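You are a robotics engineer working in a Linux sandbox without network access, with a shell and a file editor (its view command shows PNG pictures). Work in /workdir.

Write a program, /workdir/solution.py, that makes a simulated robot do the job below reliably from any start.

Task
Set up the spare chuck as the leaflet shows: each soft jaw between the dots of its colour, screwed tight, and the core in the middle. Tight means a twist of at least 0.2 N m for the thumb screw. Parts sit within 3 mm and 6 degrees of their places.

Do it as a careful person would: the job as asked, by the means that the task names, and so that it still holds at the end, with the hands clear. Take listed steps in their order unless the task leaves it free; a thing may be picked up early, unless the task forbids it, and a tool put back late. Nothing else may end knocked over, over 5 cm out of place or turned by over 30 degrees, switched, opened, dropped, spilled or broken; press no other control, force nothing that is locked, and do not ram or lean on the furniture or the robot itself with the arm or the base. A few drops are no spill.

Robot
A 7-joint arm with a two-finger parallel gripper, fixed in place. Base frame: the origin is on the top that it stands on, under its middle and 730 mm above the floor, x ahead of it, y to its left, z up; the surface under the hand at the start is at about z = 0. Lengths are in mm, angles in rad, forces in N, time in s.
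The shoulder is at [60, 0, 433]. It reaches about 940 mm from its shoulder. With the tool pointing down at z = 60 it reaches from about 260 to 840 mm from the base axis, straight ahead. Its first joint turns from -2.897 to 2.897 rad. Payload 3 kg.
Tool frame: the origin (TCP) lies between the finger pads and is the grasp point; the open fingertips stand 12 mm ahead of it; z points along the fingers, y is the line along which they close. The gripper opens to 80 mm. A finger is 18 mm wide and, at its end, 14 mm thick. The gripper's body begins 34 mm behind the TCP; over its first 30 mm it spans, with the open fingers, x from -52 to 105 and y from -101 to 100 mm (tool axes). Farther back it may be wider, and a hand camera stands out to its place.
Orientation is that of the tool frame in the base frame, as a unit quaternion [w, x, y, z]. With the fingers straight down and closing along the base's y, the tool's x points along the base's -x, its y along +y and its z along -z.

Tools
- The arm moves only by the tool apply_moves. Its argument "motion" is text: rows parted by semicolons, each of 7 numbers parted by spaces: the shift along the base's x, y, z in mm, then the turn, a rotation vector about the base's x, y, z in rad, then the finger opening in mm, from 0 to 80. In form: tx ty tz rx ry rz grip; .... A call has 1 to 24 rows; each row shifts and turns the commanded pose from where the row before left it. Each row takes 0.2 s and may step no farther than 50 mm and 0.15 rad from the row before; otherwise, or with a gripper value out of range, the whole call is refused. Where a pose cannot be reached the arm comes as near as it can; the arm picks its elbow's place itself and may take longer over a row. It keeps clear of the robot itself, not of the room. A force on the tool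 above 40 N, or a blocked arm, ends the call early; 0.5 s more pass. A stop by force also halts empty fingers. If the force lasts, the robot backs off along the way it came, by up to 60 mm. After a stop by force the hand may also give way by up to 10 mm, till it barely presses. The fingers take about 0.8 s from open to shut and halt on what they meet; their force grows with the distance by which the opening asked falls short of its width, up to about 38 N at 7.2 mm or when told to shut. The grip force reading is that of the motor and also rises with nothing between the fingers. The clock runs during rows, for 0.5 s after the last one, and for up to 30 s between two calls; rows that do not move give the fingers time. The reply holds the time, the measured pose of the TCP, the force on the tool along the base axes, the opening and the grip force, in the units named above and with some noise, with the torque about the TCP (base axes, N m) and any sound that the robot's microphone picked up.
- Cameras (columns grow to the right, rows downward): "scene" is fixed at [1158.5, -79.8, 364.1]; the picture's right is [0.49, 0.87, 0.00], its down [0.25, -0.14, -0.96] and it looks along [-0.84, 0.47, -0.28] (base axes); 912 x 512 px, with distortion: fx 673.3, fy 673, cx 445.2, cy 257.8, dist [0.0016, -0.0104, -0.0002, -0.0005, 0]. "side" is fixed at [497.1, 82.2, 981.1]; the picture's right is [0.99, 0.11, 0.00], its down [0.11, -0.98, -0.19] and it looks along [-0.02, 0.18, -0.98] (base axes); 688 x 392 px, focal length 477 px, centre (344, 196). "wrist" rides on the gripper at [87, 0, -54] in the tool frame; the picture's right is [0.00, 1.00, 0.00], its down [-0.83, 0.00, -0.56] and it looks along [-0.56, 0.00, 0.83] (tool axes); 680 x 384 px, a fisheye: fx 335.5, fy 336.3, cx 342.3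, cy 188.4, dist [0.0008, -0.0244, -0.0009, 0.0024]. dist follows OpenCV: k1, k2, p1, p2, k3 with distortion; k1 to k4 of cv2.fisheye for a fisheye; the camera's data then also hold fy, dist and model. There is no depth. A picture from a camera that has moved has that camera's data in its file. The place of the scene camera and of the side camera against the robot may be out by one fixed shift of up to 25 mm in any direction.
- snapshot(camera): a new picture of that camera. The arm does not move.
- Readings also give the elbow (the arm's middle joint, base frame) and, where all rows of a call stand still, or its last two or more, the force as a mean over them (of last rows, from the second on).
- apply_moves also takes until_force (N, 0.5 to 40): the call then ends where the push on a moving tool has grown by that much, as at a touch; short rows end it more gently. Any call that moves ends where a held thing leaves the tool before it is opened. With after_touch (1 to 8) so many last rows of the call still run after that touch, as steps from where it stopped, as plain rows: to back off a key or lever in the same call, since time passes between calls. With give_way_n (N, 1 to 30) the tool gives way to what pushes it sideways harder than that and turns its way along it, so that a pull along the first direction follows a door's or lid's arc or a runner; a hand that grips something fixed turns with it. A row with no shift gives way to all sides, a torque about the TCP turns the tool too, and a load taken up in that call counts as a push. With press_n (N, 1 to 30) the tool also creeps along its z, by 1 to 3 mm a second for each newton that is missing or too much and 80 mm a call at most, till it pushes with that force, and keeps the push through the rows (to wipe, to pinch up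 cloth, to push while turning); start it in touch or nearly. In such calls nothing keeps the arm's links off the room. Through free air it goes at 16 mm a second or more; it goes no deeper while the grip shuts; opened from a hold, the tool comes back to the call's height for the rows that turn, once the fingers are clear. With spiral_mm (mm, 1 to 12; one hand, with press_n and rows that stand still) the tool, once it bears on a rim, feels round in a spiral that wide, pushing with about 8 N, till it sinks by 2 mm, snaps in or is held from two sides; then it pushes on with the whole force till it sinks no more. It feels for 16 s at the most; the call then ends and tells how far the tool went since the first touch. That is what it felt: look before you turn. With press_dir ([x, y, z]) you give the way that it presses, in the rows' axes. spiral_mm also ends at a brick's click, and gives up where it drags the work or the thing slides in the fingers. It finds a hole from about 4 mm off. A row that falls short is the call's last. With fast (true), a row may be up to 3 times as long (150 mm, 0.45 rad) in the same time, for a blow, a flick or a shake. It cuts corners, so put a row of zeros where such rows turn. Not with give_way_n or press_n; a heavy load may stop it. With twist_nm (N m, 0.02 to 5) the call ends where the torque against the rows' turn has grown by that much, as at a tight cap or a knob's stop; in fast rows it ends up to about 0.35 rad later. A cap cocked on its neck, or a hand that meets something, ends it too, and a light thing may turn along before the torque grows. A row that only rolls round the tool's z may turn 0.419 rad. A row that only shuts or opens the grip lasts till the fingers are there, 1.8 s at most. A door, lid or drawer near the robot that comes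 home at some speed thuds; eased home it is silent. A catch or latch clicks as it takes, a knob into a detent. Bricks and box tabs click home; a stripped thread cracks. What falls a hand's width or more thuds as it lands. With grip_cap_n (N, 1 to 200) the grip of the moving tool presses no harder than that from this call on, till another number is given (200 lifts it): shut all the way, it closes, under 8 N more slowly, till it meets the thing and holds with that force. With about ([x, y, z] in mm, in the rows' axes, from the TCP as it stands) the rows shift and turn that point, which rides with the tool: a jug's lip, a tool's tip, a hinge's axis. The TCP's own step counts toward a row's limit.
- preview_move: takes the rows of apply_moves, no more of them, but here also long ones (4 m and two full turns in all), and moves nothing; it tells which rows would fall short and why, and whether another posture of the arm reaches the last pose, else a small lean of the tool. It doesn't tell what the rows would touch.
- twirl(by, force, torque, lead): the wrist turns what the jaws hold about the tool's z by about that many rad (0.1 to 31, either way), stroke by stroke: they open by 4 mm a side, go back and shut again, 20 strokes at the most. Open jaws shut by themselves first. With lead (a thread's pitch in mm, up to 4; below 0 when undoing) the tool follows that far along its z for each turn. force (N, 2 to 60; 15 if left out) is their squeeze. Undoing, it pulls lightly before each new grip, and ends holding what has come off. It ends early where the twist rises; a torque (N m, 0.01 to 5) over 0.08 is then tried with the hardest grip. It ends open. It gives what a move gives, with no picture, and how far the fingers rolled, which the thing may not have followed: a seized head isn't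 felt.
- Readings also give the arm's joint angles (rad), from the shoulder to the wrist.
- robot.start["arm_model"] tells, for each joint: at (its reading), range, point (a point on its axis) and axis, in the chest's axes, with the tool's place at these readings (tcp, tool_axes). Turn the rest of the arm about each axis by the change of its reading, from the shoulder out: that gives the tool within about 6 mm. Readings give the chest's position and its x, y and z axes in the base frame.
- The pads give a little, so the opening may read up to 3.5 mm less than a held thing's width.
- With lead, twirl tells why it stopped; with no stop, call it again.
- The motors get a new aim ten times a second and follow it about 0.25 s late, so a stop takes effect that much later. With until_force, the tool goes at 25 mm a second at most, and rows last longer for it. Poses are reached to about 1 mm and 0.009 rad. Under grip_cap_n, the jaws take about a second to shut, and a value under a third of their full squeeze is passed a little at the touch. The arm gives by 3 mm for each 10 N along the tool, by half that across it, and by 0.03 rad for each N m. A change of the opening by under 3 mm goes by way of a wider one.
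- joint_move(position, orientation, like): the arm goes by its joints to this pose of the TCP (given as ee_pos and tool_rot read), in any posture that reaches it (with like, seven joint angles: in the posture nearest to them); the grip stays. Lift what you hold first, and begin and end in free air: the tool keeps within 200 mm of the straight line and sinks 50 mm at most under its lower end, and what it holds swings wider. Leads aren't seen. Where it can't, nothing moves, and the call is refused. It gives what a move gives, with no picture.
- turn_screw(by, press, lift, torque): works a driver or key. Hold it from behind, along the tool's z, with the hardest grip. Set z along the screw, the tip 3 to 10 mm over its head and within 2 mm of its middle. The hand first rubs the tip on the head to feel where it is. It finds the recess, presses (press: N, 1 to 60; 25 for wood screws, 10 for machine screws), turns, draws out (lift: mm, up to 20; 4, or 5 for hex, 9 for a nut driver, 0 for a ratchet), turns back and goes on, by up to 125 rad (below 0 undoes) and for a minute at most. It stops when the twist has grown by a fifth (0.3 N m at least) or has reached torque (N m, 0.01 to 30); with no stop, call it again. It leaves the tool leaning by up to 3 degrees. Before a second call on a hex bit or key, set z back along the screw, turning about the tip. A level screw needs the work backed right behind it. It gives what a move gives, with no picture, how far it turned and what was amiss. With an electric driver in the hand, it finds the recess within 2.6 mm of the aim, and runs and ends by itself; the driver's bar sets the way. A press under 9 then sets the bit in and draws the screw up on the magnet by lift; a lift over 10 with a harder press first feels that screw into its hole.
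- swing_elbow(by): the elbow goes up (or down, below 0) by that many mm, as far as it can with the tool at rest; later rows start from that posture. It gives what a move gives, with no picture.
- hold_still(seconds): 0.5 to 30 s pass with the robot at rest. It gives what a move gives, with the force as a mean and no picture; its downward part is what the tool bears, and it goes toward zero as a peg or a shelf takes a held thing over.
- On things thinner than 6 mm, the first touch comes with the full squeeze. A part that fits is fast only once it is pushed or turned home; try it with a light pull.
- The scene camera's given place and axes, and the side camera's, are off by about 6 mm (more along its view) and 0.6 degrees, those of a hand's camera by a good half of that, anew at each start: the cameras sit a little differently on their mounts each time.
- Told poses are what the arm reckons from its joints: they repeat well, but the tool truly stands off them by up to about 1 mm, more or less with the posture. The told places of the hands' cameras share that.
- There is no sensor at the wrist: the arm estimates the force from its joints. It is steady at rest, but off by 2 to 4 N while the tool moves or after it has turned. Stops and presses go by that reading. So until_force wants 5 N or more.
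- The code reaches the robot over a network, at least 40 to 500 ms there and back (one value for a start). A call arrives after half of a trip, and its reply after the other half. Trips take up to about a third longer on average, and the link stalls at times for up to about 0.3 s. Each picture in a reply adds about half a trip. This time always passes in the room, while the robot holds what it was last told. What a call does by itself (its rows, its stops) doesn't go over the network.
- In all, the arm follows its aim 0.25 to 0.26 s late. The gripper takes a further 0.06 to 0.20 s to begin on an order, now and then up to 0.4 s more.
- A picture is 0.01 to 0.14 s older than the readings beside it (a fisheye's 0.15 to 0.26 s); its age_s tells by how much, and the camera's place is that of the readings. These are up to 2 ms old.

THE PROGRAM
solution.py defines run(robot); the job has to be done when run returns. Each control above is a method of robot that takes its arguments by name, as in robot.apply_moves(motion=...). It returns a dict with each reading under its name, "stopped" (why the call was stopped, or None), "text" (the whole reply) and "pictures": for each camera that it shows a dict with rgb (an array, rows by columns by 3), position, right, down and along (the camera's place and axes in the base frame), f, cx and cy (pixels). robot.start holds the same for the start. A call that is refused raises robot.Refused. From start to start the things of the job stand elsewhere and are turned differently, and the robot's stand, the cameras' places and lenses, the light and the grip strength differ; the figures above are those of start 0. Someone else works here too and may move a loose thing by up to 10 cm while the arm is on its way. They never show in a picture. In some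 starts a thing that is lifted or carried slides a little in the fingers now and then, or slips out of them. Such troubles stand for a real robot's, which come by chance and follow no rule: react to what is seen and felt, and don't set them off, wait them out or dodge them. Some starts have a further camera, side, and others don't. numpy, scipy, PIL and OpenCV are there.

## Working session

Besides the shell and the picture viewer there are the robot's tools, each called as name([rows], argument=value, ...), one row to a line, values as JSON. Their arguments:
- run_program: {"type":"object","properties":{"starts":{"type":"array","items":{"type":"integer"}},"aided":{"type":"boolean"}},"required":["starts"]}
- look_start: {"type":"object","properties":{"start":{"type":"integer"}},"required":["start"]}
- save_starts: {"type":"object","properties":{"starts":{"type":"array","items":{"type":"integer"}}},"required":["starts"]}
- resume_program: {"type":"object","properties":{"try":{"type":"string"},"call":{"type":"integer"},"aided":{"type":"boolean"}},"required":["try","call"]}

Start 0 reads:
time: 0.0
ee_pos: [491.0, 69.4, 275.8]
tool_rot: [0.0, 0.0, 1.0, 0.0]
force: [0.0, 0.0, 0.0]
torque: [0.0, 0.0, 0.0]
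width: 80.2
grasp_force: 0.0
joint angles: [0.119, -0.059, 0.042, 2.601, 0.005, 0.6, 0.157]
elbow: [123.0, 11.0, 752.9]
chest position: [-0.2, -0.1, 433.0]
chest axes: [[1.0, -0.0004, 0.0], [0.0004, 1.0, 0.0], [0.0, 0.0, 1.0]]
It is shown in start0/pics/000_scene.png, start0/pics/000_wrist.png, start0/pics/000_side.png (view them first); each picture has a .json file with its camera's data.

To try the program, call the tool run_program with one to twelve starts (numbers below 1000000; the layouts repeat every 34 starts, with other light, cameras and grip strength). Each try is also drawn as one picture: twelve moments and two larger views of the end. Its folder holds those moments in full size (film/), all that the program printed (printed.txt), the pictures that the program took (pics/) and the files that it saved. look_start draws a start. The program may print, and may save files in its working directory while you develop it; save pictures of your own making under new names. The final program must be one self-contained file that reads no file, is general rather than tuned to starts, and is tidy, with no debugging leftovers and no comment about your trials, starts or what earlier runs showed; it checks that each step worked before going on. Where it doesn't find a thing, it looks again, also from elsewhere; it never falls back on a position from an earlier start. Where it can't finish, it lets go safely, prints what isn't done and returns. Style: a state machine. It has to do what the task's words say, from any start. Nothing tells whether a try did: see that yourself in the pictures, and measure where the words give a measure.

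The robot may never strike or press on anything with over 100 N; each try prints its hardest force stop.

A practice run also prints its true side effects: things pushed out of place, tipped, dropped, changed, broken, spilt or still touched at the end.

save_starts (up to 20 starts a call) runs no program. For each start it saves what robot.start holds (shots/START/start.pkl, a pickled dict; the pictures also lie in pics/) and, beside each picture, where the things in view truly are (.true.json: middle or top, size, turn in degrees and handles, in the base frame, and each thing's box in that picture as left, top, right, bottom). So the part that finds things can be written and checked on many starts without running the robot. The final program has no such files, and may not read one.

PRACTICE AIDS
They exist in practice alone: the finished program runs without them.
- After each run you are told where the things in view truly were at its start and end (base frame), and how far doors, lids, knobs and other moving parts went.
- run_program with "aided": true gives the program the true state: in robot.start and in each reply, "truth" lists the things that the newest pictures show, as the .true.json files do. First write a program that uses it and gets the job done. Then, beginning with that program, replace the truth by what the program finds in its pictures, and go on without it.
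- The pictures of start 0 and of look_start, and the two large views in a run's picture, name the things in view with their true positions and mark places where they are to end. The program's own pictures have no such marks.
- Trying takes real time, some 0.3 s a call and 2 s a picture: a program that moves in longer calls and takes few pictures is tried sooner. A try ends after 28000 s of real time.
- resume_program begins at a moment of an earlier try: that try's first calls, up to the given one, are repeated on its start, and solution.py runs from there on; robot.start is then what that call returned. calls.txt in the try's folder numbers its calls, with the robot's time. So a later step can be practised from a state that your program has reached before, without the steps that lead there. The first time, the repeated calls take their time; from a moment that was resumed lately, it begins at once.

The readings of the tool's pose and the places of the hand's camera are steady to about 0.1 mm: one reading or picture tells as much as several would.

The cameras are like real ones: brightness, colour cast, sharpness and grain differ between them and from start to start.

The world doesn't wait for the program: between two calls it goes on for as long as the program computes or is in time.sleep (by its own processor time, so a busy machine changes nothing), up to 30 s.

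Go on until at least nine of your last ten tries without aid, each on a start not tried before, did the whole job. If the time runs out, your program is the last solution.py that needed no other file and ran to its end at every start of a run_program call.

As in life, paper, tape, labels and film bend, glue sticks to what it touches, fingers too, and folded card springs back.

```bash
cd /workdir; ls -laR . | head -50; cat start0/pics/*.json; nproc; free -g; python3 -c "import cv2, scipy, numpy; print(cv2.__version__, scipy.__version__, numpy.__version__)"
```

```text
.:
total 16
drwxr-xr-x  4 agent agent 4096 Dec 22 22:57 .
drwxr-xr-x 22 root  root  4096 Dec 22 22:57 ..
drwxr-xr-x  2 agent agent 4096 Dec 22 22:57 pics
drwxr-xr-x  3 agent agent 4096 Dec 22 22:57 start0

./pics:
total 8
drwxr-xr-x 2 agent agent 4096 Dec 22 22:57 .
drwxr-xr-x 4 agent agent 4096 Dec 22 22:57 ..

./start0:
total 12
drwxr-xr-x 3 agent agent 4096 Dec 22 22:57 .
drwxr-xr-x 4 agent agent 4096 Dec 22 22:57 ..
drwxr-xr-x 2 agent agent 4096 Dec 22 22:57 pics

./start0/pics:
total 1288
drwxr-xr-x 2 agent agent   4096 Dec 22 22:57 .
drwxr-xr-x 3 agent agent   4096 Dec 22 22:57 ..
-rw-r--r-- 1 agent agent    275 Jan  1  1970 000_scene.json
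-rw-r--r-- 1 agent agent 536885 Jan  1  1970 000_scene.png
-rw-r--r-- 1 agent agent    193 Jan  1  1970 000_side.json
-rw-r--r-- 1 agent agent 360173 Jan  1  1970 000_side.png
-rw-r--r-- 1 agent agent    269 Jan  1  1970 000_wrist.json
-rw-r--r-- 1 agent agent 393218 Jan  1  1970 000_wrist.png
{"position": [1158.5, -79.8, 364.1], "right": [0.4852, 0.8744, 0.0], "down": [0.2456, -0.1363, -0.9597], "along": [-0.8392, 0.4656, -0.2809], "f": 673.3, "cx": 445.2, "cy": 257.8, "fy": 673.0, "dist": [0.0016, -0.0104, -0.0002, -0.0005, 0], "model": "radial", "age_s": 0.112}{"position": [497.1, 82.2, 981.1], "right": [0.9935, 0.1138, 0.0], "down": [0.1118, -0.9762, -0.1859], "along": [-0.0212, 0.1847, -0.9826], "f": 477.1, "cx": 344.0, "cy": 196.0, "age_s": 0.087}{"position": [404.5, 69.7, 329.1], "right": [-0.0005, 1.0, 0.0009], "down": [0.8275, -0.0002, 0.5615], "along": [0.5615, 0.0011, -0.8275], "f": 335.5, "cx": 342.3, "cy": 188.4, "fy": 336.3, "dist": [0.0008, -0.0244, -0.0009, 0.0024], "model": "fisheye", "age_s": 0.236}2
               total        used        free      shared  buff/cache   available
Mem:               3           0           3           0           0           3
Swap:              0           0           0
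4.12.0 1.16.1 2.3.5
```

View /workdir/start0/pics/000_scene.png

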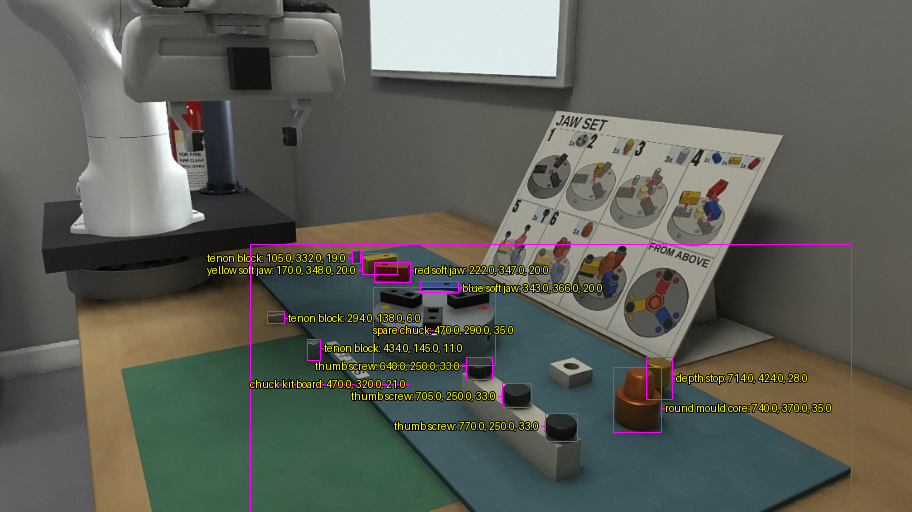

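View /workdir/start0/pics/000_wrist.png

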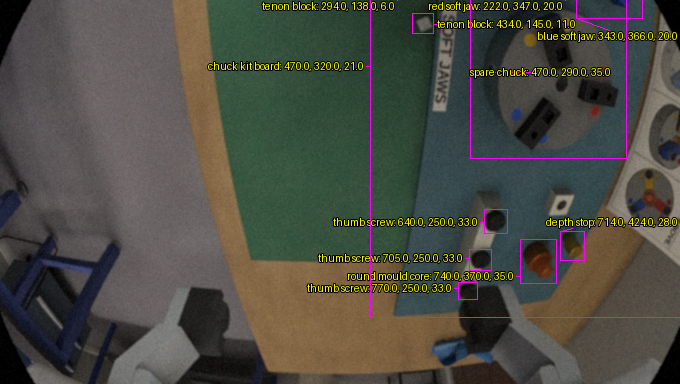

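View /workdir/start0/pics/000_side.png

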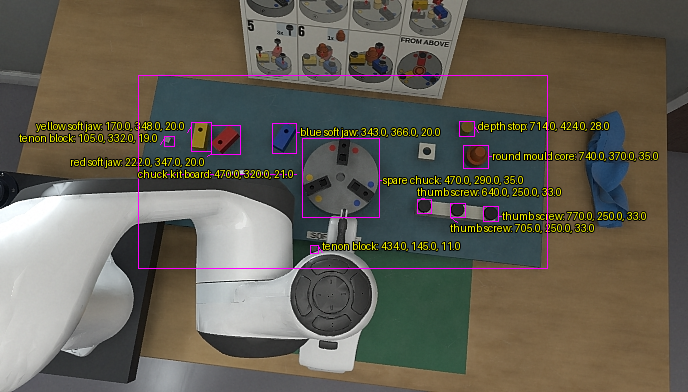

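save_starts(starts=[0,1,2,3,4,5,6,7,8,9,10,11,12,13,14,15,16,17,18,19])

```text
shots/0: start.pkl, pics/000_scene.true.json, pics/000_wrist.true.json, pics/000_side.true.json
shots/1: start.pkl, pics/000_scene.true.json, pics/000_wrist.true.json, pics/000_side.true.json
shots/2: start.pkl, pics/000_scene.true.json, pics/000_wrist.true.json, pics/000_side.true.json
shots/3: start.pkl, pics/000_scene.true.json, pics/000_wrist.true.json, pics/000_side.true.json
shots/4: start.pkl, pics/000_scene.true.json, pics/000_wrist.true.json, pics/000_side.true.json
shots/5: start.pkl, pics/000_scene.true.json, pics/000_wrist.true.json, pics/000_side.true.json
shots/6: start.pkl, pics/000_scene.true.json, pics/000_wrist.true.json, pics/000_side.true.json
shots/7: start.pkl, pics/000_scene.true.json, pics/000_wrist.true.json, pics/000_side.true.json
shots/8: start.pkl, pics/000_scene.true.json, pics/000_wrist.true.json, pics/000_side.true.json
shots/9: start.pkl, pics/000_scene.true.json, pics/000_wrist.true.json, pics/000_side.true.json
shots/10: start.pkl, pics/000_scene.true.json, pics/000_wrist.true.json, pics/000_side.true.json
shots/11: start.pkl, pics/000_scene.true.json, pics/000_wrist.true.json, pics/000_side.true.json
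shots/12: start.pkl, pics/000_scene.true.json, pics/000_wrist.true.json, pics/000_side.true.json
shots/13: start.pkl, pics/000_scene.true.json, pics/000_wrist.true.json, pics/000_side.true.json
shots/14: start.pkl, pics/000_scene.true.json, pics/000_wrist.true.json, pics/000_side.true.json
shots/15: start.pkl, pics/000_scene.true.json, pics/000_wrist.true.json, pics/000_side.true.json
shots/16: start.pkl, pics/000_scene.true.json, pics/000_wrist.true.json, pics/000_side.true.json
shots/17: start.pkl, pics/000_scene.true.json, pics/000_wrist.true.json, pics/000_side.true.json
shots/18: start.pkl, pics/000_scene.true.json, pics/000_wrist.true.json, pics/000_side.true.json
shots/19: start.pkl, pics/000_scene.true.json, pics/000_wrist.true.json, pics/000_side.true.json
```

save_starts(starts=[20,21,22,23,24,25,26,27,28,29,30,31,32,33])

```text
shots/20: start.pkl, pics/000_scene.true.json, pics/000_wrist.true.json, pics/000_side.true.json
shots/21: start.pkl, pics/000_scene.true.json, pics/000_wrist.true.json, pics/000_side.true.json
shots/22: start.pkl, pics/000_scene.true.json, pics/000_wrist.true.json, pics/000_side.true.json
shots/23: start.pkl, pics/000_scene.true.json, pics/000_wrist.true.json, pics/000_side.true.json
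shots/24: start.pkl, pics/000_scene.true.json, pics/000_wrist.true.json, pics/000_side.true.json
shots/25: start.pkl, pics/000_scene.true.json, pics/000_wrist.true.json, pics/000_side.true.json
shots/26: start.pkl, pics/000_scene.true.json, pics/000_wrist.true.json, pics/000_side.true.json
shots/27: start.pkl, pics/000_scene.true.json, pics/000_wrist.true.json, pics/000_side.true.json
shots/28: start.pkl, pics/000_scene.true.json, pics/000_wrist.true.json, pics/000_side.true.json
shots/29: start.pkl, pics/000_scene.true.json, pics/000_wrist.true.json, pics/000_side.true.json
shots/30: start.pkl, pics/000_scene.true.json, pics/000_wrist.true.json, pics/000_side.true.json
shots/31: start.pkl, pics/000_scene.true.json, pics/000_wrist.true.json, pics/000_side.true.json
shots/32: start.pkl, pics/000_scene.true.json, pics/000_wrist.true.json, pics/000_side.true.json
shots/33: start.pkl, pics/000_scene.true.json, pics/000_wrist.true.json, pics/000_side.true.json
```

```bash
cd /workdir; ls shots/0 shots/0/pics; cat shots/0/pics/000_scene.true.json; echo; python3 -c "
import pickle
s=pickle.load(open('shots/0/start.pkl','rb'))
for k,v in s.items():
    if k=='pictures':
        for c,p in v.items(): print(c,{a:(b if a!='rgb' else b.shape) for a,b in p.items()})
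    else: print(k,v)
"
```

```text
shots/0:
pics
start.pkl

shots/0/pics:
000_scene.json
000_scene.png
000_scene.true.json
000_side.json
000_side.png
000_side.true.json
000_wrist.json
000_wrist.png
000_wrist.true.json
{"time_s": 0.0, "things": [{"name": "depth stop", "centre": [714.0, 424.0, 28.0], "size": [25.0, 25.0, 40.0], "yaw": 119.0, "tilt": 0, "foot_top_z": [8.0, 48.0], "box": [646, 357, 672, 399]}, {"name": "tenon block", "centre": [434.0, 145.0, 11.0], "size": [12.0, 12.0, 22.0], "yaw": -151.0, "tilt": 0, "foot_top_z": [0.0, 22.0], "box": [307, 339, 320, 360]}, {"name": "red soft jaw", "centre": [222.0, 347.0, 20.0], "size": [54.0, 26.0, 24.0], "yaw": -126.0, "tilt": 0, "foot_top_z": [8.0, 32.0], "box": [374, 262, 410, 282]}, {"name": "tenon block", "centre": [105.0, 332.0, 19.0], "size": [12.0, 12.0, 22.0], "yaw": -16.0, "tilt": 0, "foot_top_z": [8.0, 30.0], "box": [352, 249, 360, 263]}, {"name": "yellow soft jaw", "centre": [170.0, 348.0, 20.0], "size": [54.0, 26.0, 24.0], "yaw": 90.0, "tilt": 0, "foot_top_z": [8.0, 32.0], "box": [362, 253, 397, 274]}, {"name": "tenon block", "centre": [294.0, 138.0, 6.0], "size": [12.0, 12.0, 22.0], "yaw": -10.0, "tilt": 90, "foot_top_z": [0.0, 12.0], "box": [267, 311, 284, 323]}, {"name": "blue soft jaw", "centre": [343.0, 366.0, 20.0], "size": [54.0, 26.0, 24.0], "yaw": 67.0, "tilt": 0, "foot_top_z": [8.0, 32.0], "box": [420, 281, 458, 292]}, {"name": "round mould core", "centre": [740.0, 370.0, 35.0], "size": [43.0, 43.0, 53.0], "yaw": 0.0, "tilt": 0, "foot_top_z": [8.0, 61.0], "box": [613, 367, 661, 432]}, {"name": "thumb screw", "centre": [640.0, 250.0, 33.0], "size": [25.0, 25.0, 48.0], "yaw": 0.0, "tilt": 0, "foot_top_z": [9.0, 57.0], "box": [466, 357, 492, 379]}, {"name": "thumb screw", "centre": [705.0, 250.0, 33.0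], "size": [25.0, 25.0, 48.0], "yaw": 0.0, "tilt": 0, "foot_top_z": [9.0, 57.0], "box": [502, 383, 531, 407]}, {"name": "thumb screw", "centre": [770.0, 250.0, 33.0], "size": [25.0, 25.0, 48.0], "yaw": 0.0, "tilt": 0, "foot_top_z": [9.0, 57.0], "box": [545, 413, 577, 441]}, {"name": "spare chuck", "centre": [470.0, 290.0, 35.0], "size": [152.0, 152.0, 54.0], "yaw": 0.0, "tilt": 0, "foot_top_z": [8.0, 62.0], "box": [373, 287, 495, 365]}, {"name": "chuck kit board", "centre": [470.0, 320.0, 21.0], "size": [840.0, 320.0, 42.0], "yaw": 0.0, "tilt": 0, "foot_top_z": [0.0, 42.0], "box": [250, 244, 851, 523]}]}
stopped None
text time: 0.0
ee_pos: [491.0, 69.4, 275.8]
tool_rot: [0.0, 0.0, 1.0, 0.0]
force: [0.0, 0.0, 0.0]
torque: [0.0, 0.0, 0.0]
width: 80.2
grasp_force: 0.0
joint angles: [0.119, -0.059, 0.042, 2.601, 0.005, 0.6, 0.157]
elbow: [123.0, 11.0, 752.9]
chest position: [-0.2, -0.1, 433.0]
chest axes: [[1.0, -0.0004, 0.0], [0.0004, 1.0, 0.0], [0.0, 0.0, 1.0]]
time 0.0
ee_pos [491.0, 69.4, 275.8]
tool_rot [0.0, 0.0, 1.0, 0.0]
force [0.0, 0.0, 0.0]
torque [0.0, 0.0, 0.0]
width 80.2
grasp_force 0.0
joint angles [0.119, -0.059, 0.042, 2.601, 0.005, 0.6, 0.157]
elbow [123.0, 11.0, 752.9]
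chest position [-0.2, -0.1, 433.0]
chest axes [[1.0, -0.0004, 0.0], [0.0004, 1.0, 0.0], [0.0, 0.0, 1.0]]
scene {'position': array([1158.5,  -79.8,  364.1]), 'right': array([0.4852, 0.8744, 0.    ]), 'down': array([ 0.2456, -0.1363, -0.9597]), 'along': array([-0.8392,  0.4656, -0.2809]), 'f': 673.3, 'cx': 445.2, 'cy': 257.8, 'fy': 673.0, 'dist': array([ 0.0016, -0.0104, -0.0002, -0.0005,  0.    ]), 'model': 'radial', 'age_s': 0.112, 'rgb': (512, 912, 3)}
wrist {'position': array([404.5,  69.7, 329.1]), 'right': array([-5.e-04,  1.e+00,  9.e-04]), 'down': array([ 8.275e-01, -2.000e-04,  5.615e-01]), 'along': array([ 0.5615,  0.0011, -0.8275]), 'f': 335.5, 'cx': 342.3, 'cy': 188.4, 'fy': 336.3, 'dist': array([ 0.0008, -0.0244, -0.0009,  0.0024]), 'model': 'fisheye', 'age_s': 0.236, 'rgb': (384, 680, 3)}
side {'position': array([497.1,  82.2, 981.1]), 'right': array([0.9935, 0.1138, 0.    ]), 'down': array([ 0.1118, -0.9762, -0.1859]), 'along': array([-0.0212,  0.1847, -0.9826]), 'f': 477.1, 'cx': 344.0, 'cy': 196.0, 'age_s': 0.087, 'rgb': (392, 688, 3)}
arm_model {'at': [0.11851, -0.05899, 0.04189, 2.60054, 0.00436, 0.60074, 0.15691], 'range': [[-2.86234, 2.86234], [-1.72788, 1.72788], [-2.86234, 2.86234], [0.10472, 3.03687], [-2.86234, 2.86234], [-0.57596, 3.12414], [-3.64774, 2.07694]], 'point': [[60.0, 0.0, 0.0], [60.0, 0.0, 0.0], [41.5, -2.2, 315.5], [122.8, 11.0, 320.3], [404.2, 55.8, 50.0], [404.2, 55.8, 50.0], [491.0, 69.5, -57.0]], 'axis': [[0.0, 0.0, 1.0], [-0.1182, 0.993, 0.0], [-0.0586, -0.007, 0.9983], [-0.1596, 0.9872, -0.0025], [0.5578, 0.0881, -0.8253], [-0.156, 0.9878, 0.0], [-0.0007, -0.0001, -1.0]], 'slides': [False, False, False, False, False, False, False], 'tcp': [491.0, 69.5, -157.0], 'tool_axes': [[-1.0, 0.0002, 0.0007], [0.0002, 1.0, -0.0001], [-0.0007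, -0.0001, -1.0]]}
```

```bash
cd /workdir; cat > tools_truth.py <<'E'
import json,pickle,glob
def truth(s):
    out=[]
    for c in ['scene','side','wrist']:
        try: t=json.load(open(f'shots/{s}/pics/000_{c}.true.json'))['things']
        except: continue
        for x in t:
            if not any(x['name']==y['name'] and x['centre']==y['centre'] for y in out): out.append(x)
    return out
if __name__=='__main__':
  for s in range(34):
    st=pickle.load(open(f'shots/{s}/start.pkl','rb'))
    print('==',s,st['ee_pos'],st['tool_rot'],list(st['pictures']),st['pictures']['scene']['position'], st['pictures']['wrist']['rgb'].shape, st['pictures']['wrist'].get('model'))
    for x in sorted(truth(s),key=lambda x:x['name']): print('  ',x['name'],x['centre'],x['size'],x['yaw'],x['tilt'])
E
python3 tools_truth.py | head -130
```

```text
== 0 [491.0, 69.4, 275.8] [0.0, 0.0, 1.0, 0.0] ['scene', 'wrist', 'side'] [1158.5  -79.8  364.1] (384, 680, 3) fisheye
   blue soft jaw [343.0, 366.0, 20.0] [54.0, 26.0, 24.0] 67.0 0
   chuck kit board [470.0, 320.0, 21.0] [840.0, 320.0, 42.0] 0.0 0
   depth stop [714.0, 424.0, 28.0] [25.0, 25.0, 40.0] 119.0 0
   red soft jaw [222.0, 347.0, 20.0] [54.0, 26.0, 24.0] -126.0 0
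   round mould core [740.0, 370.0, 35.0] [43.0, 43.0, 53.0] 0.0 0
   spare chuck [470.0, 290.0, 35.0] [152.0, 152.0, 54.0] 0.0 0
   tenon block [434.0, 145.0, 11.0] [12.0, 12.0, 22.0] -151.0 0
   tenon block [105.0, 332.0, 19.0] [12.0, 12.0, 22.0] -16.0 0
   tenon block [294.0, 138.0, 6.0] [12.0, 12.0, 22.0] -10.0 90
   thumb screw [640.0, 250.0, 33.0] [25.0, 25.0, 48.0] 0.0 0
   thumb screw [705.0, 250.0, 33.0] [25.0, 25.0, 48.0] 0.0 0
   thumb screw [770.0, 250.0, 33.0] [25.0, 25.0, 48.0] 0.0 0
   yellow soft jaw [170.0, 348.0, 20.0] [54.0, 26.0, 24.0] 90.0 0
== 1 [12.1, 390.0, 322.7] [-0.001, 0.0, 1.0, 0.001] ['scene', 'wrist', 'side'] [-129.7 1154.7  429.7] (384, 680, 3) fisheye
   blue soft jaw [331.0, 601.0, 20.0] [54.0, 26.0, 24.0] -147.0 0
   chuck kit board [320.0, 430.0, 21.0] [840.0, 320.0, 42.0] -90.0 0
   depth stop [426.0, 118.0, 28.0] [25.0, 25.0, 40.0] 133.0 0
   red soft jaw [348.0, 665.0, 20.0] [54.0, 26.0, 24.0] 0.0 0
   round mould core [370.0, 160.0, 35.0] [43.0, 43.0, 53.0] -90.0 0
   spare chuck [290.0, 430.0, 35.0] [152.0, 152.0, 54.0] -90.0 0
   tenon block [414.0, 333.0, 19.0] [12.0, 12.0, 22.0] 81.0 0
   tenon block [297.0, 542.0, 19.0] [12.0, 12.0, 22.0] -24.0 0
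   tenon block [380.0, 772.0, 19.0] [12.0, 12.0, 22.0] 94.0 0
   thumb screw [250.0, 260.0, 33.0] [25.0, 25.0, 48.0] -90.0 0
   thumb screw [266.0, 193.0, 33.0] [25.0, 25.0, 48.0] -81.0 0
   thumb screw [250.0, 130.0, 33.0] [25.0, 25.0, 48.0] -90.0 0
   yellow soft jaw [348.0, 730.0, 20.0] [54.0, 26.0, 24.0] 0.0 0
== 2 [551.8, 54.2, 272.4] [0.0, 0.0, 1.0, 0.0] ['scene', 'wrist', 'side'] [1169.2  -38.9  430.2] (384, 680, 3) fisheye
   blue soft jaw [536.0, -333.0, 20.0] [54.0, 26.0, 24.0] -57.0 0
   depth stop [274.0, -458.0, 28.0] [25.0, 25.0, 40.0] -27.0 0
   red soft jaw [615.0, -348.0, 20.0] [54.0, 26.0, 24.0] -90.0 0
   round mould core [110.0, -370.0, 35.0] [43.0, 43.0, 53.0] 180.0 0
   tenon block [729.0, -373.0, 19.0] [12.0, 12.0, 22.0] 179.0 0
   tenon block [666.0, -296.0, 19.0] [12.0, 12.0, 22.0] -49.0 0
   tenon block [714.0, -340.0, 19.0] [12.0, 12.0, 22.0] 162.0 0
   thumb screw [210.0, -250.0, 33.0] [25.0, 25.0, 48.0] -180.0 0
   thumb screw [159.0, -267.0, 33.0] [25.0, 25.0, 48.0] 81.0 0
   thumb screw [80.0, -250.0, 33.0] [25.0, 25.0, 48.0] -180.0 0
   yellow soft jaw [680.0, -348.0, 20.0] [54.0, 26.0, 24.0] -90.0 0
== 3 [542.2, 83.3, 338.8] [0.001, 0.0, 1.0, 0.0] ['scene', 'wrist', 'side'] [1104.6 -155.4  470.9] (384, 680, 3) fisheye
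   blue soft jaw [300.0, 348.0, 20.0] [54.0, 26.0, 24.0] 90.0 0
   chuck kit board [470.0, 320.0, 21.0] [840.0, 320.0, 42.0] 0.0 0
   depth stop [602.0, 196.0, 28.0] [25.0, 25.0, 40.0] -56.0 0
   red soft jaw [235.0, 348.0, 20.0] [54.0, 26.0, 24.0] 90.0 0
   round mould core [729.0, 359.0, 35.0] [43.0, 43.0, 53.0] -125.0 0
   spare chuck [470.0, 290.0, 35.0] [152.0, 152.0, 54.0] 0.0 0
   tenon block [198.0, 168.0, 19.0] [12.0, 12.0, 22.0] -110.0 0
   tenon block [241.0, 411.0, 19.0] [12.0, 12.0, 22.0] 54.0 0
   tenon block [345.0, 332.0, 19.0] [12.0, 12.0, 22.0] 41.0 0
   thumb screw [640.0, 250.0, 33.0] [25.0, 25.0, 48.0] 0.0 0
   thumb screw [705.0, 250.0, 33.0] [25.0, 25.0, 48.0] 0.0 0
   thumb screw [770.0, 250.0, 33.0] [25.0, 25.0, 48.0] 0.0 0
   yellow soft jaw [125.0, 330.0, 20.0] [54.0, 26.0, 24.0] -89.0 0
== 4 [464.8, 74.0, 317.4] [0.0, 0.0, 1.0, 0.0] ['scene', 'wrist', 'side'] [1143.1 -206.   370. ] (384, 680, 3) fisheye
   blue soft jaw [295.0, 335.0, 20.0] [54.0, 26.0, 24.0] 31.0 0
   chuck kit board [470.0, 320.0, 21.0] [840.0, 320.0, 42.0] 0.0 0
   depth stop [798.0, 389.0, 28.0] [25.0, 25.0, 40.0] 108.0 0
   red soft jaw [235.0, 348.0, 20.0] [54.0, 26.0, 24.0] 90.0 0
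   round mould core [740.0, 370.0, 35.0] [43.0, 43.0, 53.0] 0.0 0
   spare chuck [470.0, 290.0, 35.0] [152.0, 152.0, 54.0] 0.0 0
   tenon block [373.0, 354.0, 19.0] [12.0, 12.0, 22.0] -65.0 0
   tenon block [489.0, 416.0, 19.0] [12.0, 12.0, 22.0] 53.0 0
   tenon block [73.0, 227.0, 19.0] [12.0, 12.0, 22.0] -169.0 0
   thumb screw [640.0, 250.0, 33.0] [25.0, 25.0, 48.0] 0.0 0
   thumb screw [705.0, 250.0, 33.0] [25.0, 25.0, 48.0] 0.0 0
   thumb screw [770.0, 250.0, 33.0] [25.0, 25.0, 48.0] 0.0 0
   yellow soft jaw [99.0, 332.0, 20.0] [54.0, 26.0, 24.0] 143.0 0
== 5 [470.4, 116.9, 323.0] [-0.001, 0.0, 1.0, 0.0] ['scene', 'wrist', 'side'] [1134.5  -82.9  462.9] (384, 680, 3) fisheye
   blue soft jaw [300.0, 348.0, 20.0] [54.0, 26.0, 24.0] 90.0 0
   chuck kit board [470.0, 320.0, 21.0] [840.0, 320.0, 42.0] 0.0 0
   depth stop [337.0, 234.0, 28.0] [25.0, 25.0, 40.0] -145.0 0
   red soft jaw [255.0, 367.0, 20.0] [54.0, 26.0, 24.0] -87.0 0
   round mould core [740.0, 370.0, 35.0] [43.0, 43.0, 53.0] 0.0 0
   spare chuck [470.0, 290.0, 35.0] [152.0, 152.0, 54.0] 0.0 0
   tenon block [364.0, 187.0, 19.0] [12.0, 12.0, 22.0] -18.0 0
   tenon block [359.0, 344.0, 19.0] [12.0, 12.0, 22.0] 52.0 0
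   tenon block [225.0, 192.0, 19.0] [12.0, 12.0, 22.0] -130.0 0
   thumb screw [640.0, 250.0, 33.0] [25.0, 25.0, 48.0] 0.0 0
   thumb screw [705.0, 250.0, 33.0] [25.0, 25.0, 48.0] 0.0 0
   thumb screw [770.0, 250.0, 33.0] [25.0, 25.0, 48.0] 0.0 0
   yellow soft jaw [102.0, 358.0, 20.0] [54.0, 26.0, 24.0] 38.0 0
== 6 [309.4, 435.6, 352.4] [0.0, 0.0, 1.0, 0.0] ['scene', 'wrist', 'side'] [1221.5   75.9  330.1] (384, 680, 3) fisheye
   blue soft jaw [300.0, 348.0, 20.0] [54.0, 26.0, 24.0] 90.0 0
   chuck kit board [470.0, 320.0, 21.0] [840.0, 320.0, 42.0] 0.0 0
   chuck leaflet [470.0, 593.0, 133.0] [420.0, 193.0, 265.0] 0.0 0
   depth stop [593.0, 415.0, 28.0] [25.0, 25.0, 40.0] -89.0 0
   red soft jaw [215.0, 359.0, 20.0] [54.0, 26.0, 24.0] 96.0 0
   round mould core [740.0, 370.0, 35.0] [43.0, 43.0, 53.0] 0.0 0
   spare chuck [470.0, 290.0, 35.0] [152.0, 152.0, 54.0] 0.0 0
   tenon block [218.0, 269.0, 19.0] [12.0, 12.0, 22.0] 117.0 0
   tenon block [263.0, 369.0, 19.0] [12.0, 12.0, 22.0] -41.0 0
   tenon block [435.0, 396.0, 19.0] [12.0, 12.0, 22.0] -1.0 0
   thumb screw [640.0, 250.0, 33.0] [25.0, 25.0, 48.0] 0.0 0
   thumb screw [705.0, 250.0, 33.0] [25.0, 25.0, 48.0] 0.0 0
   thumb screw [770.0, 250.0, 33.0] [25.0, 25.0, 48.0] 0.0 0
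   yellow soft jaw [89.0, 363.0, 20.0] [54.0, 26.0, 24.0] -89.0 0
== 7 [112.4, 531.9, 284.2] [0.0, 0.0, 1.0, 0.0] ['scene', 'wrist', 'side'] [1157.9  -65.8  452.6] (384, 680, 3) fisheye
   blue soft jaw [320.0, 355.0, 20.0] [54.0, 26.0, 24.0] -29.0 0
   chuck leaflet [474.0, 595.0, 133.0] [420.0, 193.0, 265.0] -1.0 0
   depth stop [599.0, 367.0, 28.0] [25.0, 25.0, 40.0] 121.0 0
   red soft jaw [234.0, 363.0, 20.0] [54.0, 26.0, 24.0] 139.0 0
   round mould core [754.0, 383.0, 35.0] [43.0, 43.0, 53.0] -23.0 0
   tenon block [365.0, 226.0, 19.0] [12.0, 12.0, 22.0] 175.0 0
   tenon block [405.0, 426.0, 19.0] [12.0, 12.0, 22.0] 44.0 0
   tenon block [89.0, 247.0, 19.0] [12.0, 12.0, 22.0] 40.0 0
   thumb screw [640.0, 250.0, 33.0] [25.0, 25.0, 48.0] 0.0 0
   thumb screw [705.0, 250.0, 33.0] [25.0, 25.0, 48.0] 0.0 0
   thumb screw [770.0, 250.0, 33.0] [25.0, 25.0, 48.0] 0.0 0
   yellow soft jaw [102.0, 355.0, 20.0] [54.0, 26.0, 24.0] -170.0 0
== 8 [395.8, 337.0, 317.7] [0.0, 0.002, 1.0, -0.001] ['scene', 'wrist', 'side'] [1179.4    3.   471.2] (384, 680, 3) fisheye
   blue soft jaw [316.0, 333.0, 20.0] [54.0, 26.0, 24.0] -95.0 0
   chuck kit board [470.0, 320.0, 21.0] [840.0, 320.0, 42.0] 0.0 0
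   chuck leaflet [482.0, 597.0, 133.0] [420.0, 193.0, 265.0] -1.0 0
   depth stop [405.0, 170.0, 28.0] [25.0, 25.0, 40.0] 43.0 0
   red soft jaw [227.0, 329.0, 20.0] [54.0, 26.0, 24.0] 113.0 0
   round mould core [740.0, 370.0, 35.0] [43.0, 43.0, 53.0] 0.0 0
   spare chuck [470.0, 290.0, 35.0] [152.0, 152.0, 54.0] 0.0 0
   tenon block [350.0, 455.0, 19.0] [12.0, 12.0, 22.0] -174.0 0
   tenon block [445.0, 389.0, 19.0] [12.0, 12.0, 22.0] -116.0 0
   tenon block [101.0, 280.0, 19.0] [12.0, 12.0, 22.0] -36.0 0
   thumb screw [640.0, 250.0, 33.0] [25.0, 25.0, 48.0] 0.0 0
   thumb screw [705.0, 250.0, 33.0] [25.0, 25.0, 48.0] 0.0 0
   thumb screw [770.0, 250.0, 33.0] [25.0, 25.0, 48.0] 0.0 0
   yellow soft jaw [170.0, 348.0, 20.0] [54.0, 26.0, 24.0] 90.0 0
== 9 [487.5, 67.9, 328.5] [0.001, 0.0, 1.0, 0.0] ['scene', 'wrist', 'side'] [1117.  -147.2  395.7] (384, 680, 3) fisheye
   blue soft jaw [318.0, 336.0, 20.0] [54.0, 26.0, 24.0] -39.0 0
   chuck kit board [470.0, 320.0, 21.0] [840.0, 320.0, 42.0] 0.0 0
   depth stop [560.0, 446.0, 28.0] [25.0, 25.0, 40.0] -178.0 0
   red soft jaw [235.0, 348.0, 20.0] [54.0, 26.0, 24.0] 90.0 0Traceback (most recent call last):
  File "/workdir/tools_truth.py", line 14, in <module>
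    for x in sorted(truth(s),key=lambda x:x['name']): print('  ',x['name'],x['centre'],x['size'],x['yaw'],x['tilt'])
                                                                                       ~^^^^^^^^
KeyError: 'size'
```

```bash
cd /workdir; python3 -c "
from PIL import Image
im=Image.open('shots/0/pics/000_scene.png').crop((470,100,800,370)).resize((1320,1080),Image.LANCZOS); im.save('pics/leaf0.png')
"
```

```text
(no output)
```

View /workdir/pics/leaf0.png

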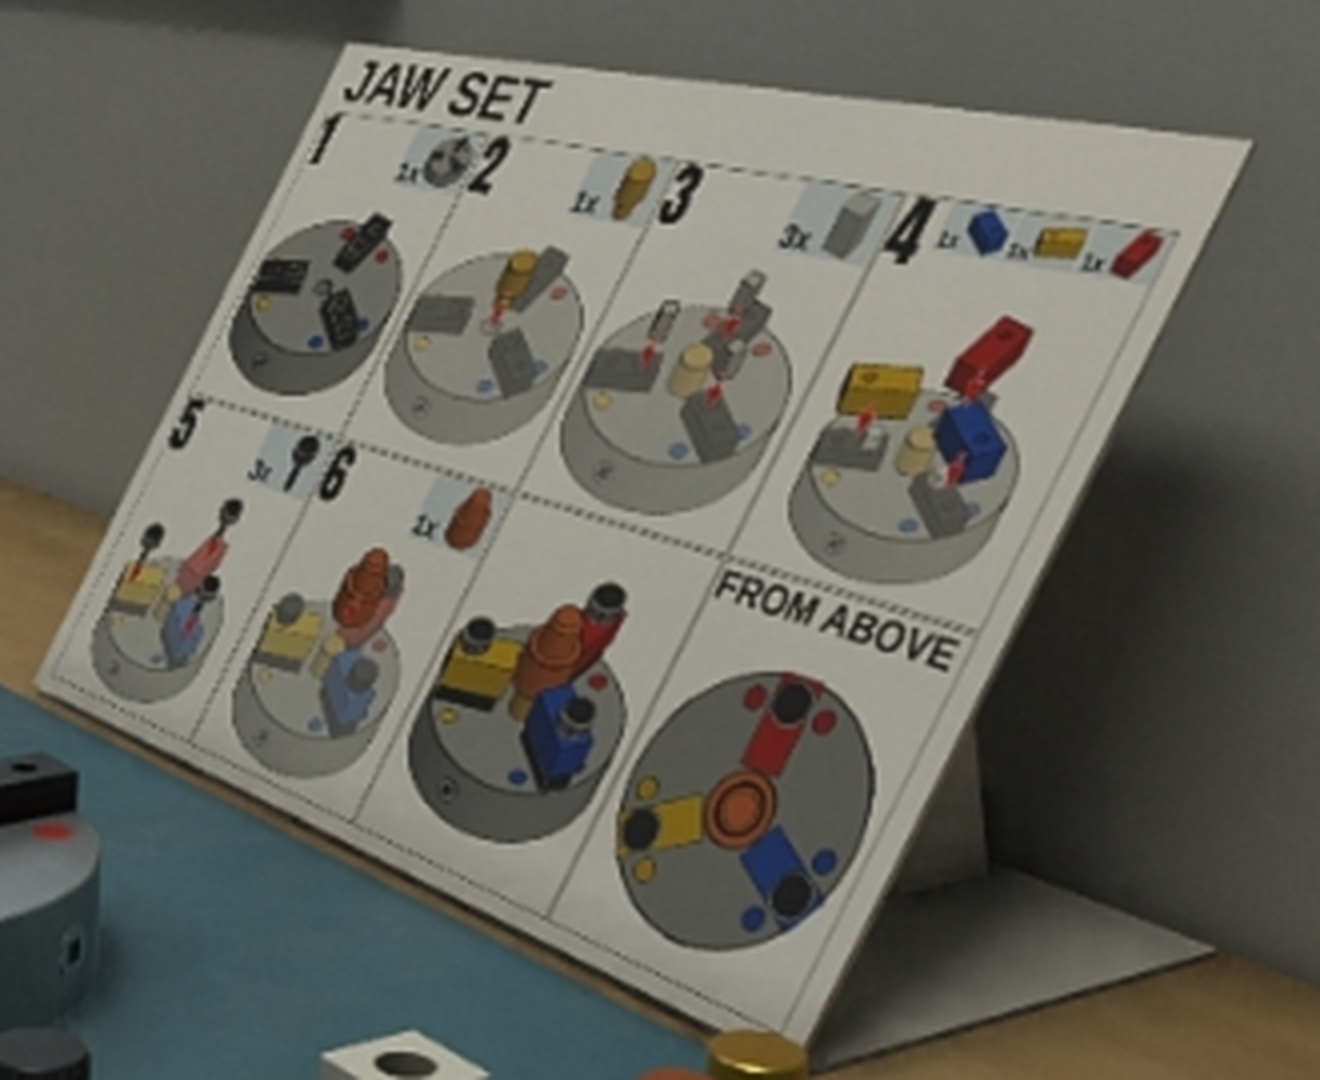

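```bash
cd /workdir; cat > tools_truth.py <<'E'
import json,pickle,glob
def truth(s):
    out=[]
    for c in ['scene','side','wrist']:
        try: t=json.load(open(f'shots/{s}/pics/000_{c}.true.json'))['things']
        except: continue
        for x in t:
            if not any(x['name']==y['name'] and x.get('centre')==y.get('centre') for y in out): out.append(x)
    return out
if __name__=='__main__':
  names=set()
  for s in range(34):
    st=pickle.load(open(f'shots/{s}/start.pkl','rb'))
    print('==',s,st['ee_pos'],list(st['pictures'])[2:],st['pictures']['scene']['position'],st['pictures']['wrist']['f'])
    L=[]
    for x in sorted(truth(s),key=lambda x:x['name']):
        if 'size' not in x: print(x); continue
        names.add((x['name'],tuple(x['size'])))
        if x['name'] in('spare chuck','chuck leaflet') or x['tilt']!=0 : L.append(f"{x['name']} {x['centre']} {x['yaw']} t{x['tilt']}")
    print('    ','; '.join(L))
  print(names)
E
python3 tools_truth.py
```

```text
== 0 [491.0, 69.4, 275.8] ['side'] [1158.5  -79.8  364.1] 335.5
     spare chuck [470.0, 290.0, 35.0] 0.0 t0; tenon block [294.0, 138.0, 6.0] -10.0 t90
== 1 [12.1, 390.0, 322.7] ['side'] [-129.7 1154.7  429.7] 335.5
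     spare chuck [290.0, 430.0, 35.0] -90.0 t0
== 2 [551.8, 54.2, 272.4] ['side'] [1169.2  -38.9  430.2] 335.5
     
== 3 [542.2, 83.3, 338.8] ['side'] [1104.6 -155.4  470.9] 335.5
     spare chuck [470.0, 290.0, 35.0] 0.0 t0
== 4 [464.8, 74.0, 317.4] ['side'] [1143.1 -206.   370. ] 335.5
     spare chuck [470.0, 290.0, 35.0] 0.0 t0
== 5 [470.4, 116.9, 323.0] ['side'] [1134.5  -82.9  462.9] 335.5
     spare chuck [470.0, 290.0, 35.0] 0.0 t0
== 6 [309.4, 435.6, 352.4] ['side'] [1221.5   75.9  330.1] 335.5
     chuck leaflet [470.0, 593.0, 133.0] 0.0 t0; spare chuck [470.0, 290.0, 35.0] 0.0 t0
== 7 [112.4, 531.9, 284.2] ['side'] [1157.9  -65.8  452.6] 335.5
     chuck leaflet [474.0, 595.0, 133.0] -1.0 t0
== 8 [395.8, 337.0, 317.7] ['side'] [1179.4    3.   471.2] 335.5
     chuck leaflet [482.0, 597.0, 133.0] -1.0 t0; spare chuck [470.0, 290.0, 35.0] 0.0 t0
== 9 [487.5, 67.9, 328.5] ['side'] [1117.  -147.2  395.7] 335.5
     spare chuck [470.0, 290.0, 35.0] 0.0 t0; tenon block [230.0, 139.0, 6.0] 139.0 t90
== 10 [481.6, 58.1, 291.1] ['side'] [1213.2   24.4  457.4] 335.5
     spare chuck [470.0, 290.0, 35.0] 0.0 t0; thumb screw [638.0, 266.0, 33.0] 118.0 t1
== 11 [305.5, 282.5, 300.8] ['side'] [1088.7 -216.8  458. ] 335.5
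     chuck leaflet [470.0, 593.0, 133.0] 0.0 t0; spare chuck [470.0, 290.0, 35.0] 0.0 t0; thumb screw [765.0, 231.0, 33.0] -101.0 t5
== 12 [314.3, 369.3, 268.1] ['side'] [1278.3   60.1  347.8] 335.5
     chuck leaflet [520.0, 542.0, 133.0] 0.0 t0; spare chuck [520.0, 240.0, 35.0] 0.0 t0
== 13 [465.0, 138.5, 295.5] ['side'] [1123.8 -260.6  366.3] 335.5
     spare chuck [470.0, 290.0, 35.0] 0.0 t0; thumb screw [850.0, 226.0, 32.0] 89.0 t180
== 14 [548.2, 34.6, 344.9] ['side'] [1053.4 -262.4  340.9] 335.5
     spare chuck [470.0, 290.0, 35.0] 0.0 t0; thumb screw [710.0, 232.0, 33.0] -178.0 t4
== 15 [325.5, 356.3, 285.6] ['side'] [1195.2   24.9  337.6] 335.5
     chuck leaflet [490.0, 603.0, 133.0] 0.0 t0; spare chuck [470.0, 290.0, 35.0] 0.0 t0; tenon block [320.0, 137.0, 6.0] -91.0 t90
== 16 [484.1, -32.4, 316.8] ['side'] [1168.  -247.6  461.2] 335.5
     spare chuck [470.0, 290.0, 35.0] 0.0 t0; thumb screw [850.0, 210.0, 32.0] 173.0 t180
== 17 [454.1, -134.8, 362.5] ['side'] [1241.2 -228.5  434.4] 335.5
     
== 18 [186.7, 366.8, 365.4] ['side'] [1091.6 -305.1  495.1] 335.5
     spare chuck [470.0, 290.0, 35.0] 0.0 t0; thumb screw [626.0, 267.0, 33.0] -171.0 t2
== 19 [403.0, 270.3, 359.8] ['side'] [705.4 844.4 394.5] 335.5
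     spare chuck [438.0, 28.0, 35.0] -135.0 t0
== 20 [445.8, -192.9, 365.5] ['side'] [1188.5 -357.1  374. ] 335.5
     depth stop [691.0, 14.0, 12.0] 180.0 t90; tenon block [419.0, 40.0, 6.0] -178.0 t90; thumb screw [857.0, 167.0, 33.0] -67.0 t1
== 21 [234.5, 371.9, 360.6] ['side'] [ -49.5 1221.8  325. ] 335.5
     spare chuck [290.0, 430.0, 35.0] -90.0 t0; thumb screw [232.0, 209.0, 33.0] -156.0 t5
== 22 [495.0, -203.3, 274.7] ['side'] [ -43.9 -387.3  412.4] 335.5
     spare chuck [570.0, 90.0, 35.0] 0.0 t0; thumb screw [795.0, -84.0, 9.0] -7.0 t76
== 23 [-13.5, 439.3, 302.2] ['side'] [-180.9 1135.4  414.3] 335.5
     spare chuck [290.0, 430.0, 35.0] -90.0 t0
== 24 [401.0, -330.4, 294.7] ['side'] [707.2 826.3 450.2] 335.5
{'name': 'lens cloth', 'centre': [128.0, -428.0, 20.0], 'corners': [[39.0, -324.0, 14.0], [8.0, -363.0, 8.0], [188.0, -506.0, 30.0], [212.0, -470.0, 1.0]], 'top_z': 56.0, 'own_corners': [[212.0, -470.0, 1.0], [120.0, -445.0, 1.0], [23.0, -340.0, 1.0], [145.0, -395.0, 31.0]], 'lies_open': 0.16, 'box': [455, 176, 559, 210]}
     chuck leaflet [671.0, -175.0, 133.0] -135.0 t0; spare chuck [438.0, 28.0, 35.0] -135.0 t0
== 25 [411.6, -185.8, 278.5] ['side'] [778.1 772.1 463.7] 335.5
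     chuck leaflet [652.0, -186.0, 133.0] -135.0 t0; spare chuck [438.0, 28.0, 35.0] -135.0 t0
== 26 [309.9, 269.9, 363.2] ['side'] [1030.3 -338.5  413.4] 335.5
     spare chuck [470.0, 290.0, 35.0] 0.0 t0; thumb screw [764.0, 267.0, 33.0] -27.0 t1
== 27 [307.1, 346.6, 279.9] ['side'] [ 997.1 -343.6  371.3] 335.5
     chuck leaflet [473.0, 603.0, 133.0] 0.0 t0; spare chuck [470.0, 290.0, 35.0] 0.0 t0; thumb screw [787.0, 234.0, 33.0] 57.0 t5
== 28 [190.6, 366.3, 295.2] ['side'] [ -64.2 1192.9  318.2] 335.5
     spare chuck [290.0, 430.0, 35.0] -90.0 t0
== 29 [482.4, 47.5, 325.6] ['side'] [1208.2   14.4  360.1] 335.5
     spare chuck [470.0, 290.0, 35.0] 0.0 t0; thumb screw [776.0, 268.0, 33.0] 60.0 t5
== 30 [488.5, 273.1, 320.6] ['side'] [ -46.7 1110.3  483.4] 335.5
     chuck leaflet [593.0, 380.0, 133.0] -90.0 t0; spare chuck [290.0, 380.0, 35.0] -90.0 t0; thumb screw [267.0, 126.0, 33.0] 34.0 t1
== 31 [495.6, 174.5, 346.9] ['side'] [1079.8 -349.   517.9] 335.5
     chuck leaflet [570.0, 492.0, 133.0] 0.0 t0; spare chuck [570.0, 190.0, 35.0] 0.0 t0; thumb screw [860.0, 132.0, 33.0] -169.0 t3
== 32 [438.4, -207.8, 331.7] ['side'] [1293.9 -181.3  477.9] 335.5
     
== 33 [455.6, -167.3, 278.7] ['side'] [1216.6 -285.3  411.3] 335.5
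     spare chuck [570.0, 190.0, 35.0] 0.0 t0; thumb screw [657.0, 148.0, 32.0] -79.0 t180
{('round mould core', (43.0, 43.0, 53.0)), ('red soft jaw', (54.0, 26.0, 24.0)), ('depth stop', (25.0, 25.0, 40.0)), ('thumb screw', (25.0, 25.0, 48.0)), ('chuck leaflet', (420.0, 193.0, 265.0)), ('yellow soft jaw', (54.0, 26.0, 24.0)), ('spare chuck', (152.0, 152.0, 54.0)), ('tenon block', (12.0, 12.0, 22.0)), ('blue soft jaw', (54.0, 26.0, 24.0)), ('chuck kit board', (840.0, 320.0, 42.0))}
```

```bash
cd /workdir; python3 -c "
from PIL import Image,ImageDraw
for k,rng in enumerate([range(0,12),range(12,24),range(24,34)]):
  W=Image.new('RGB',(688*3,392*4))
  for i,s in enumerate(rng):
    try: im=Image.open(f'shots/{s}/pics/000_side.png')
    except: continue
    ImageDraw.Draw(im).text((5,5),str(s),fill=(255,255,0))
    W.paste(im,((i%3)*688,(i//3)*392))
  W.save(f'pics/side_{k}.png')
"
```

```text
(no output)
```

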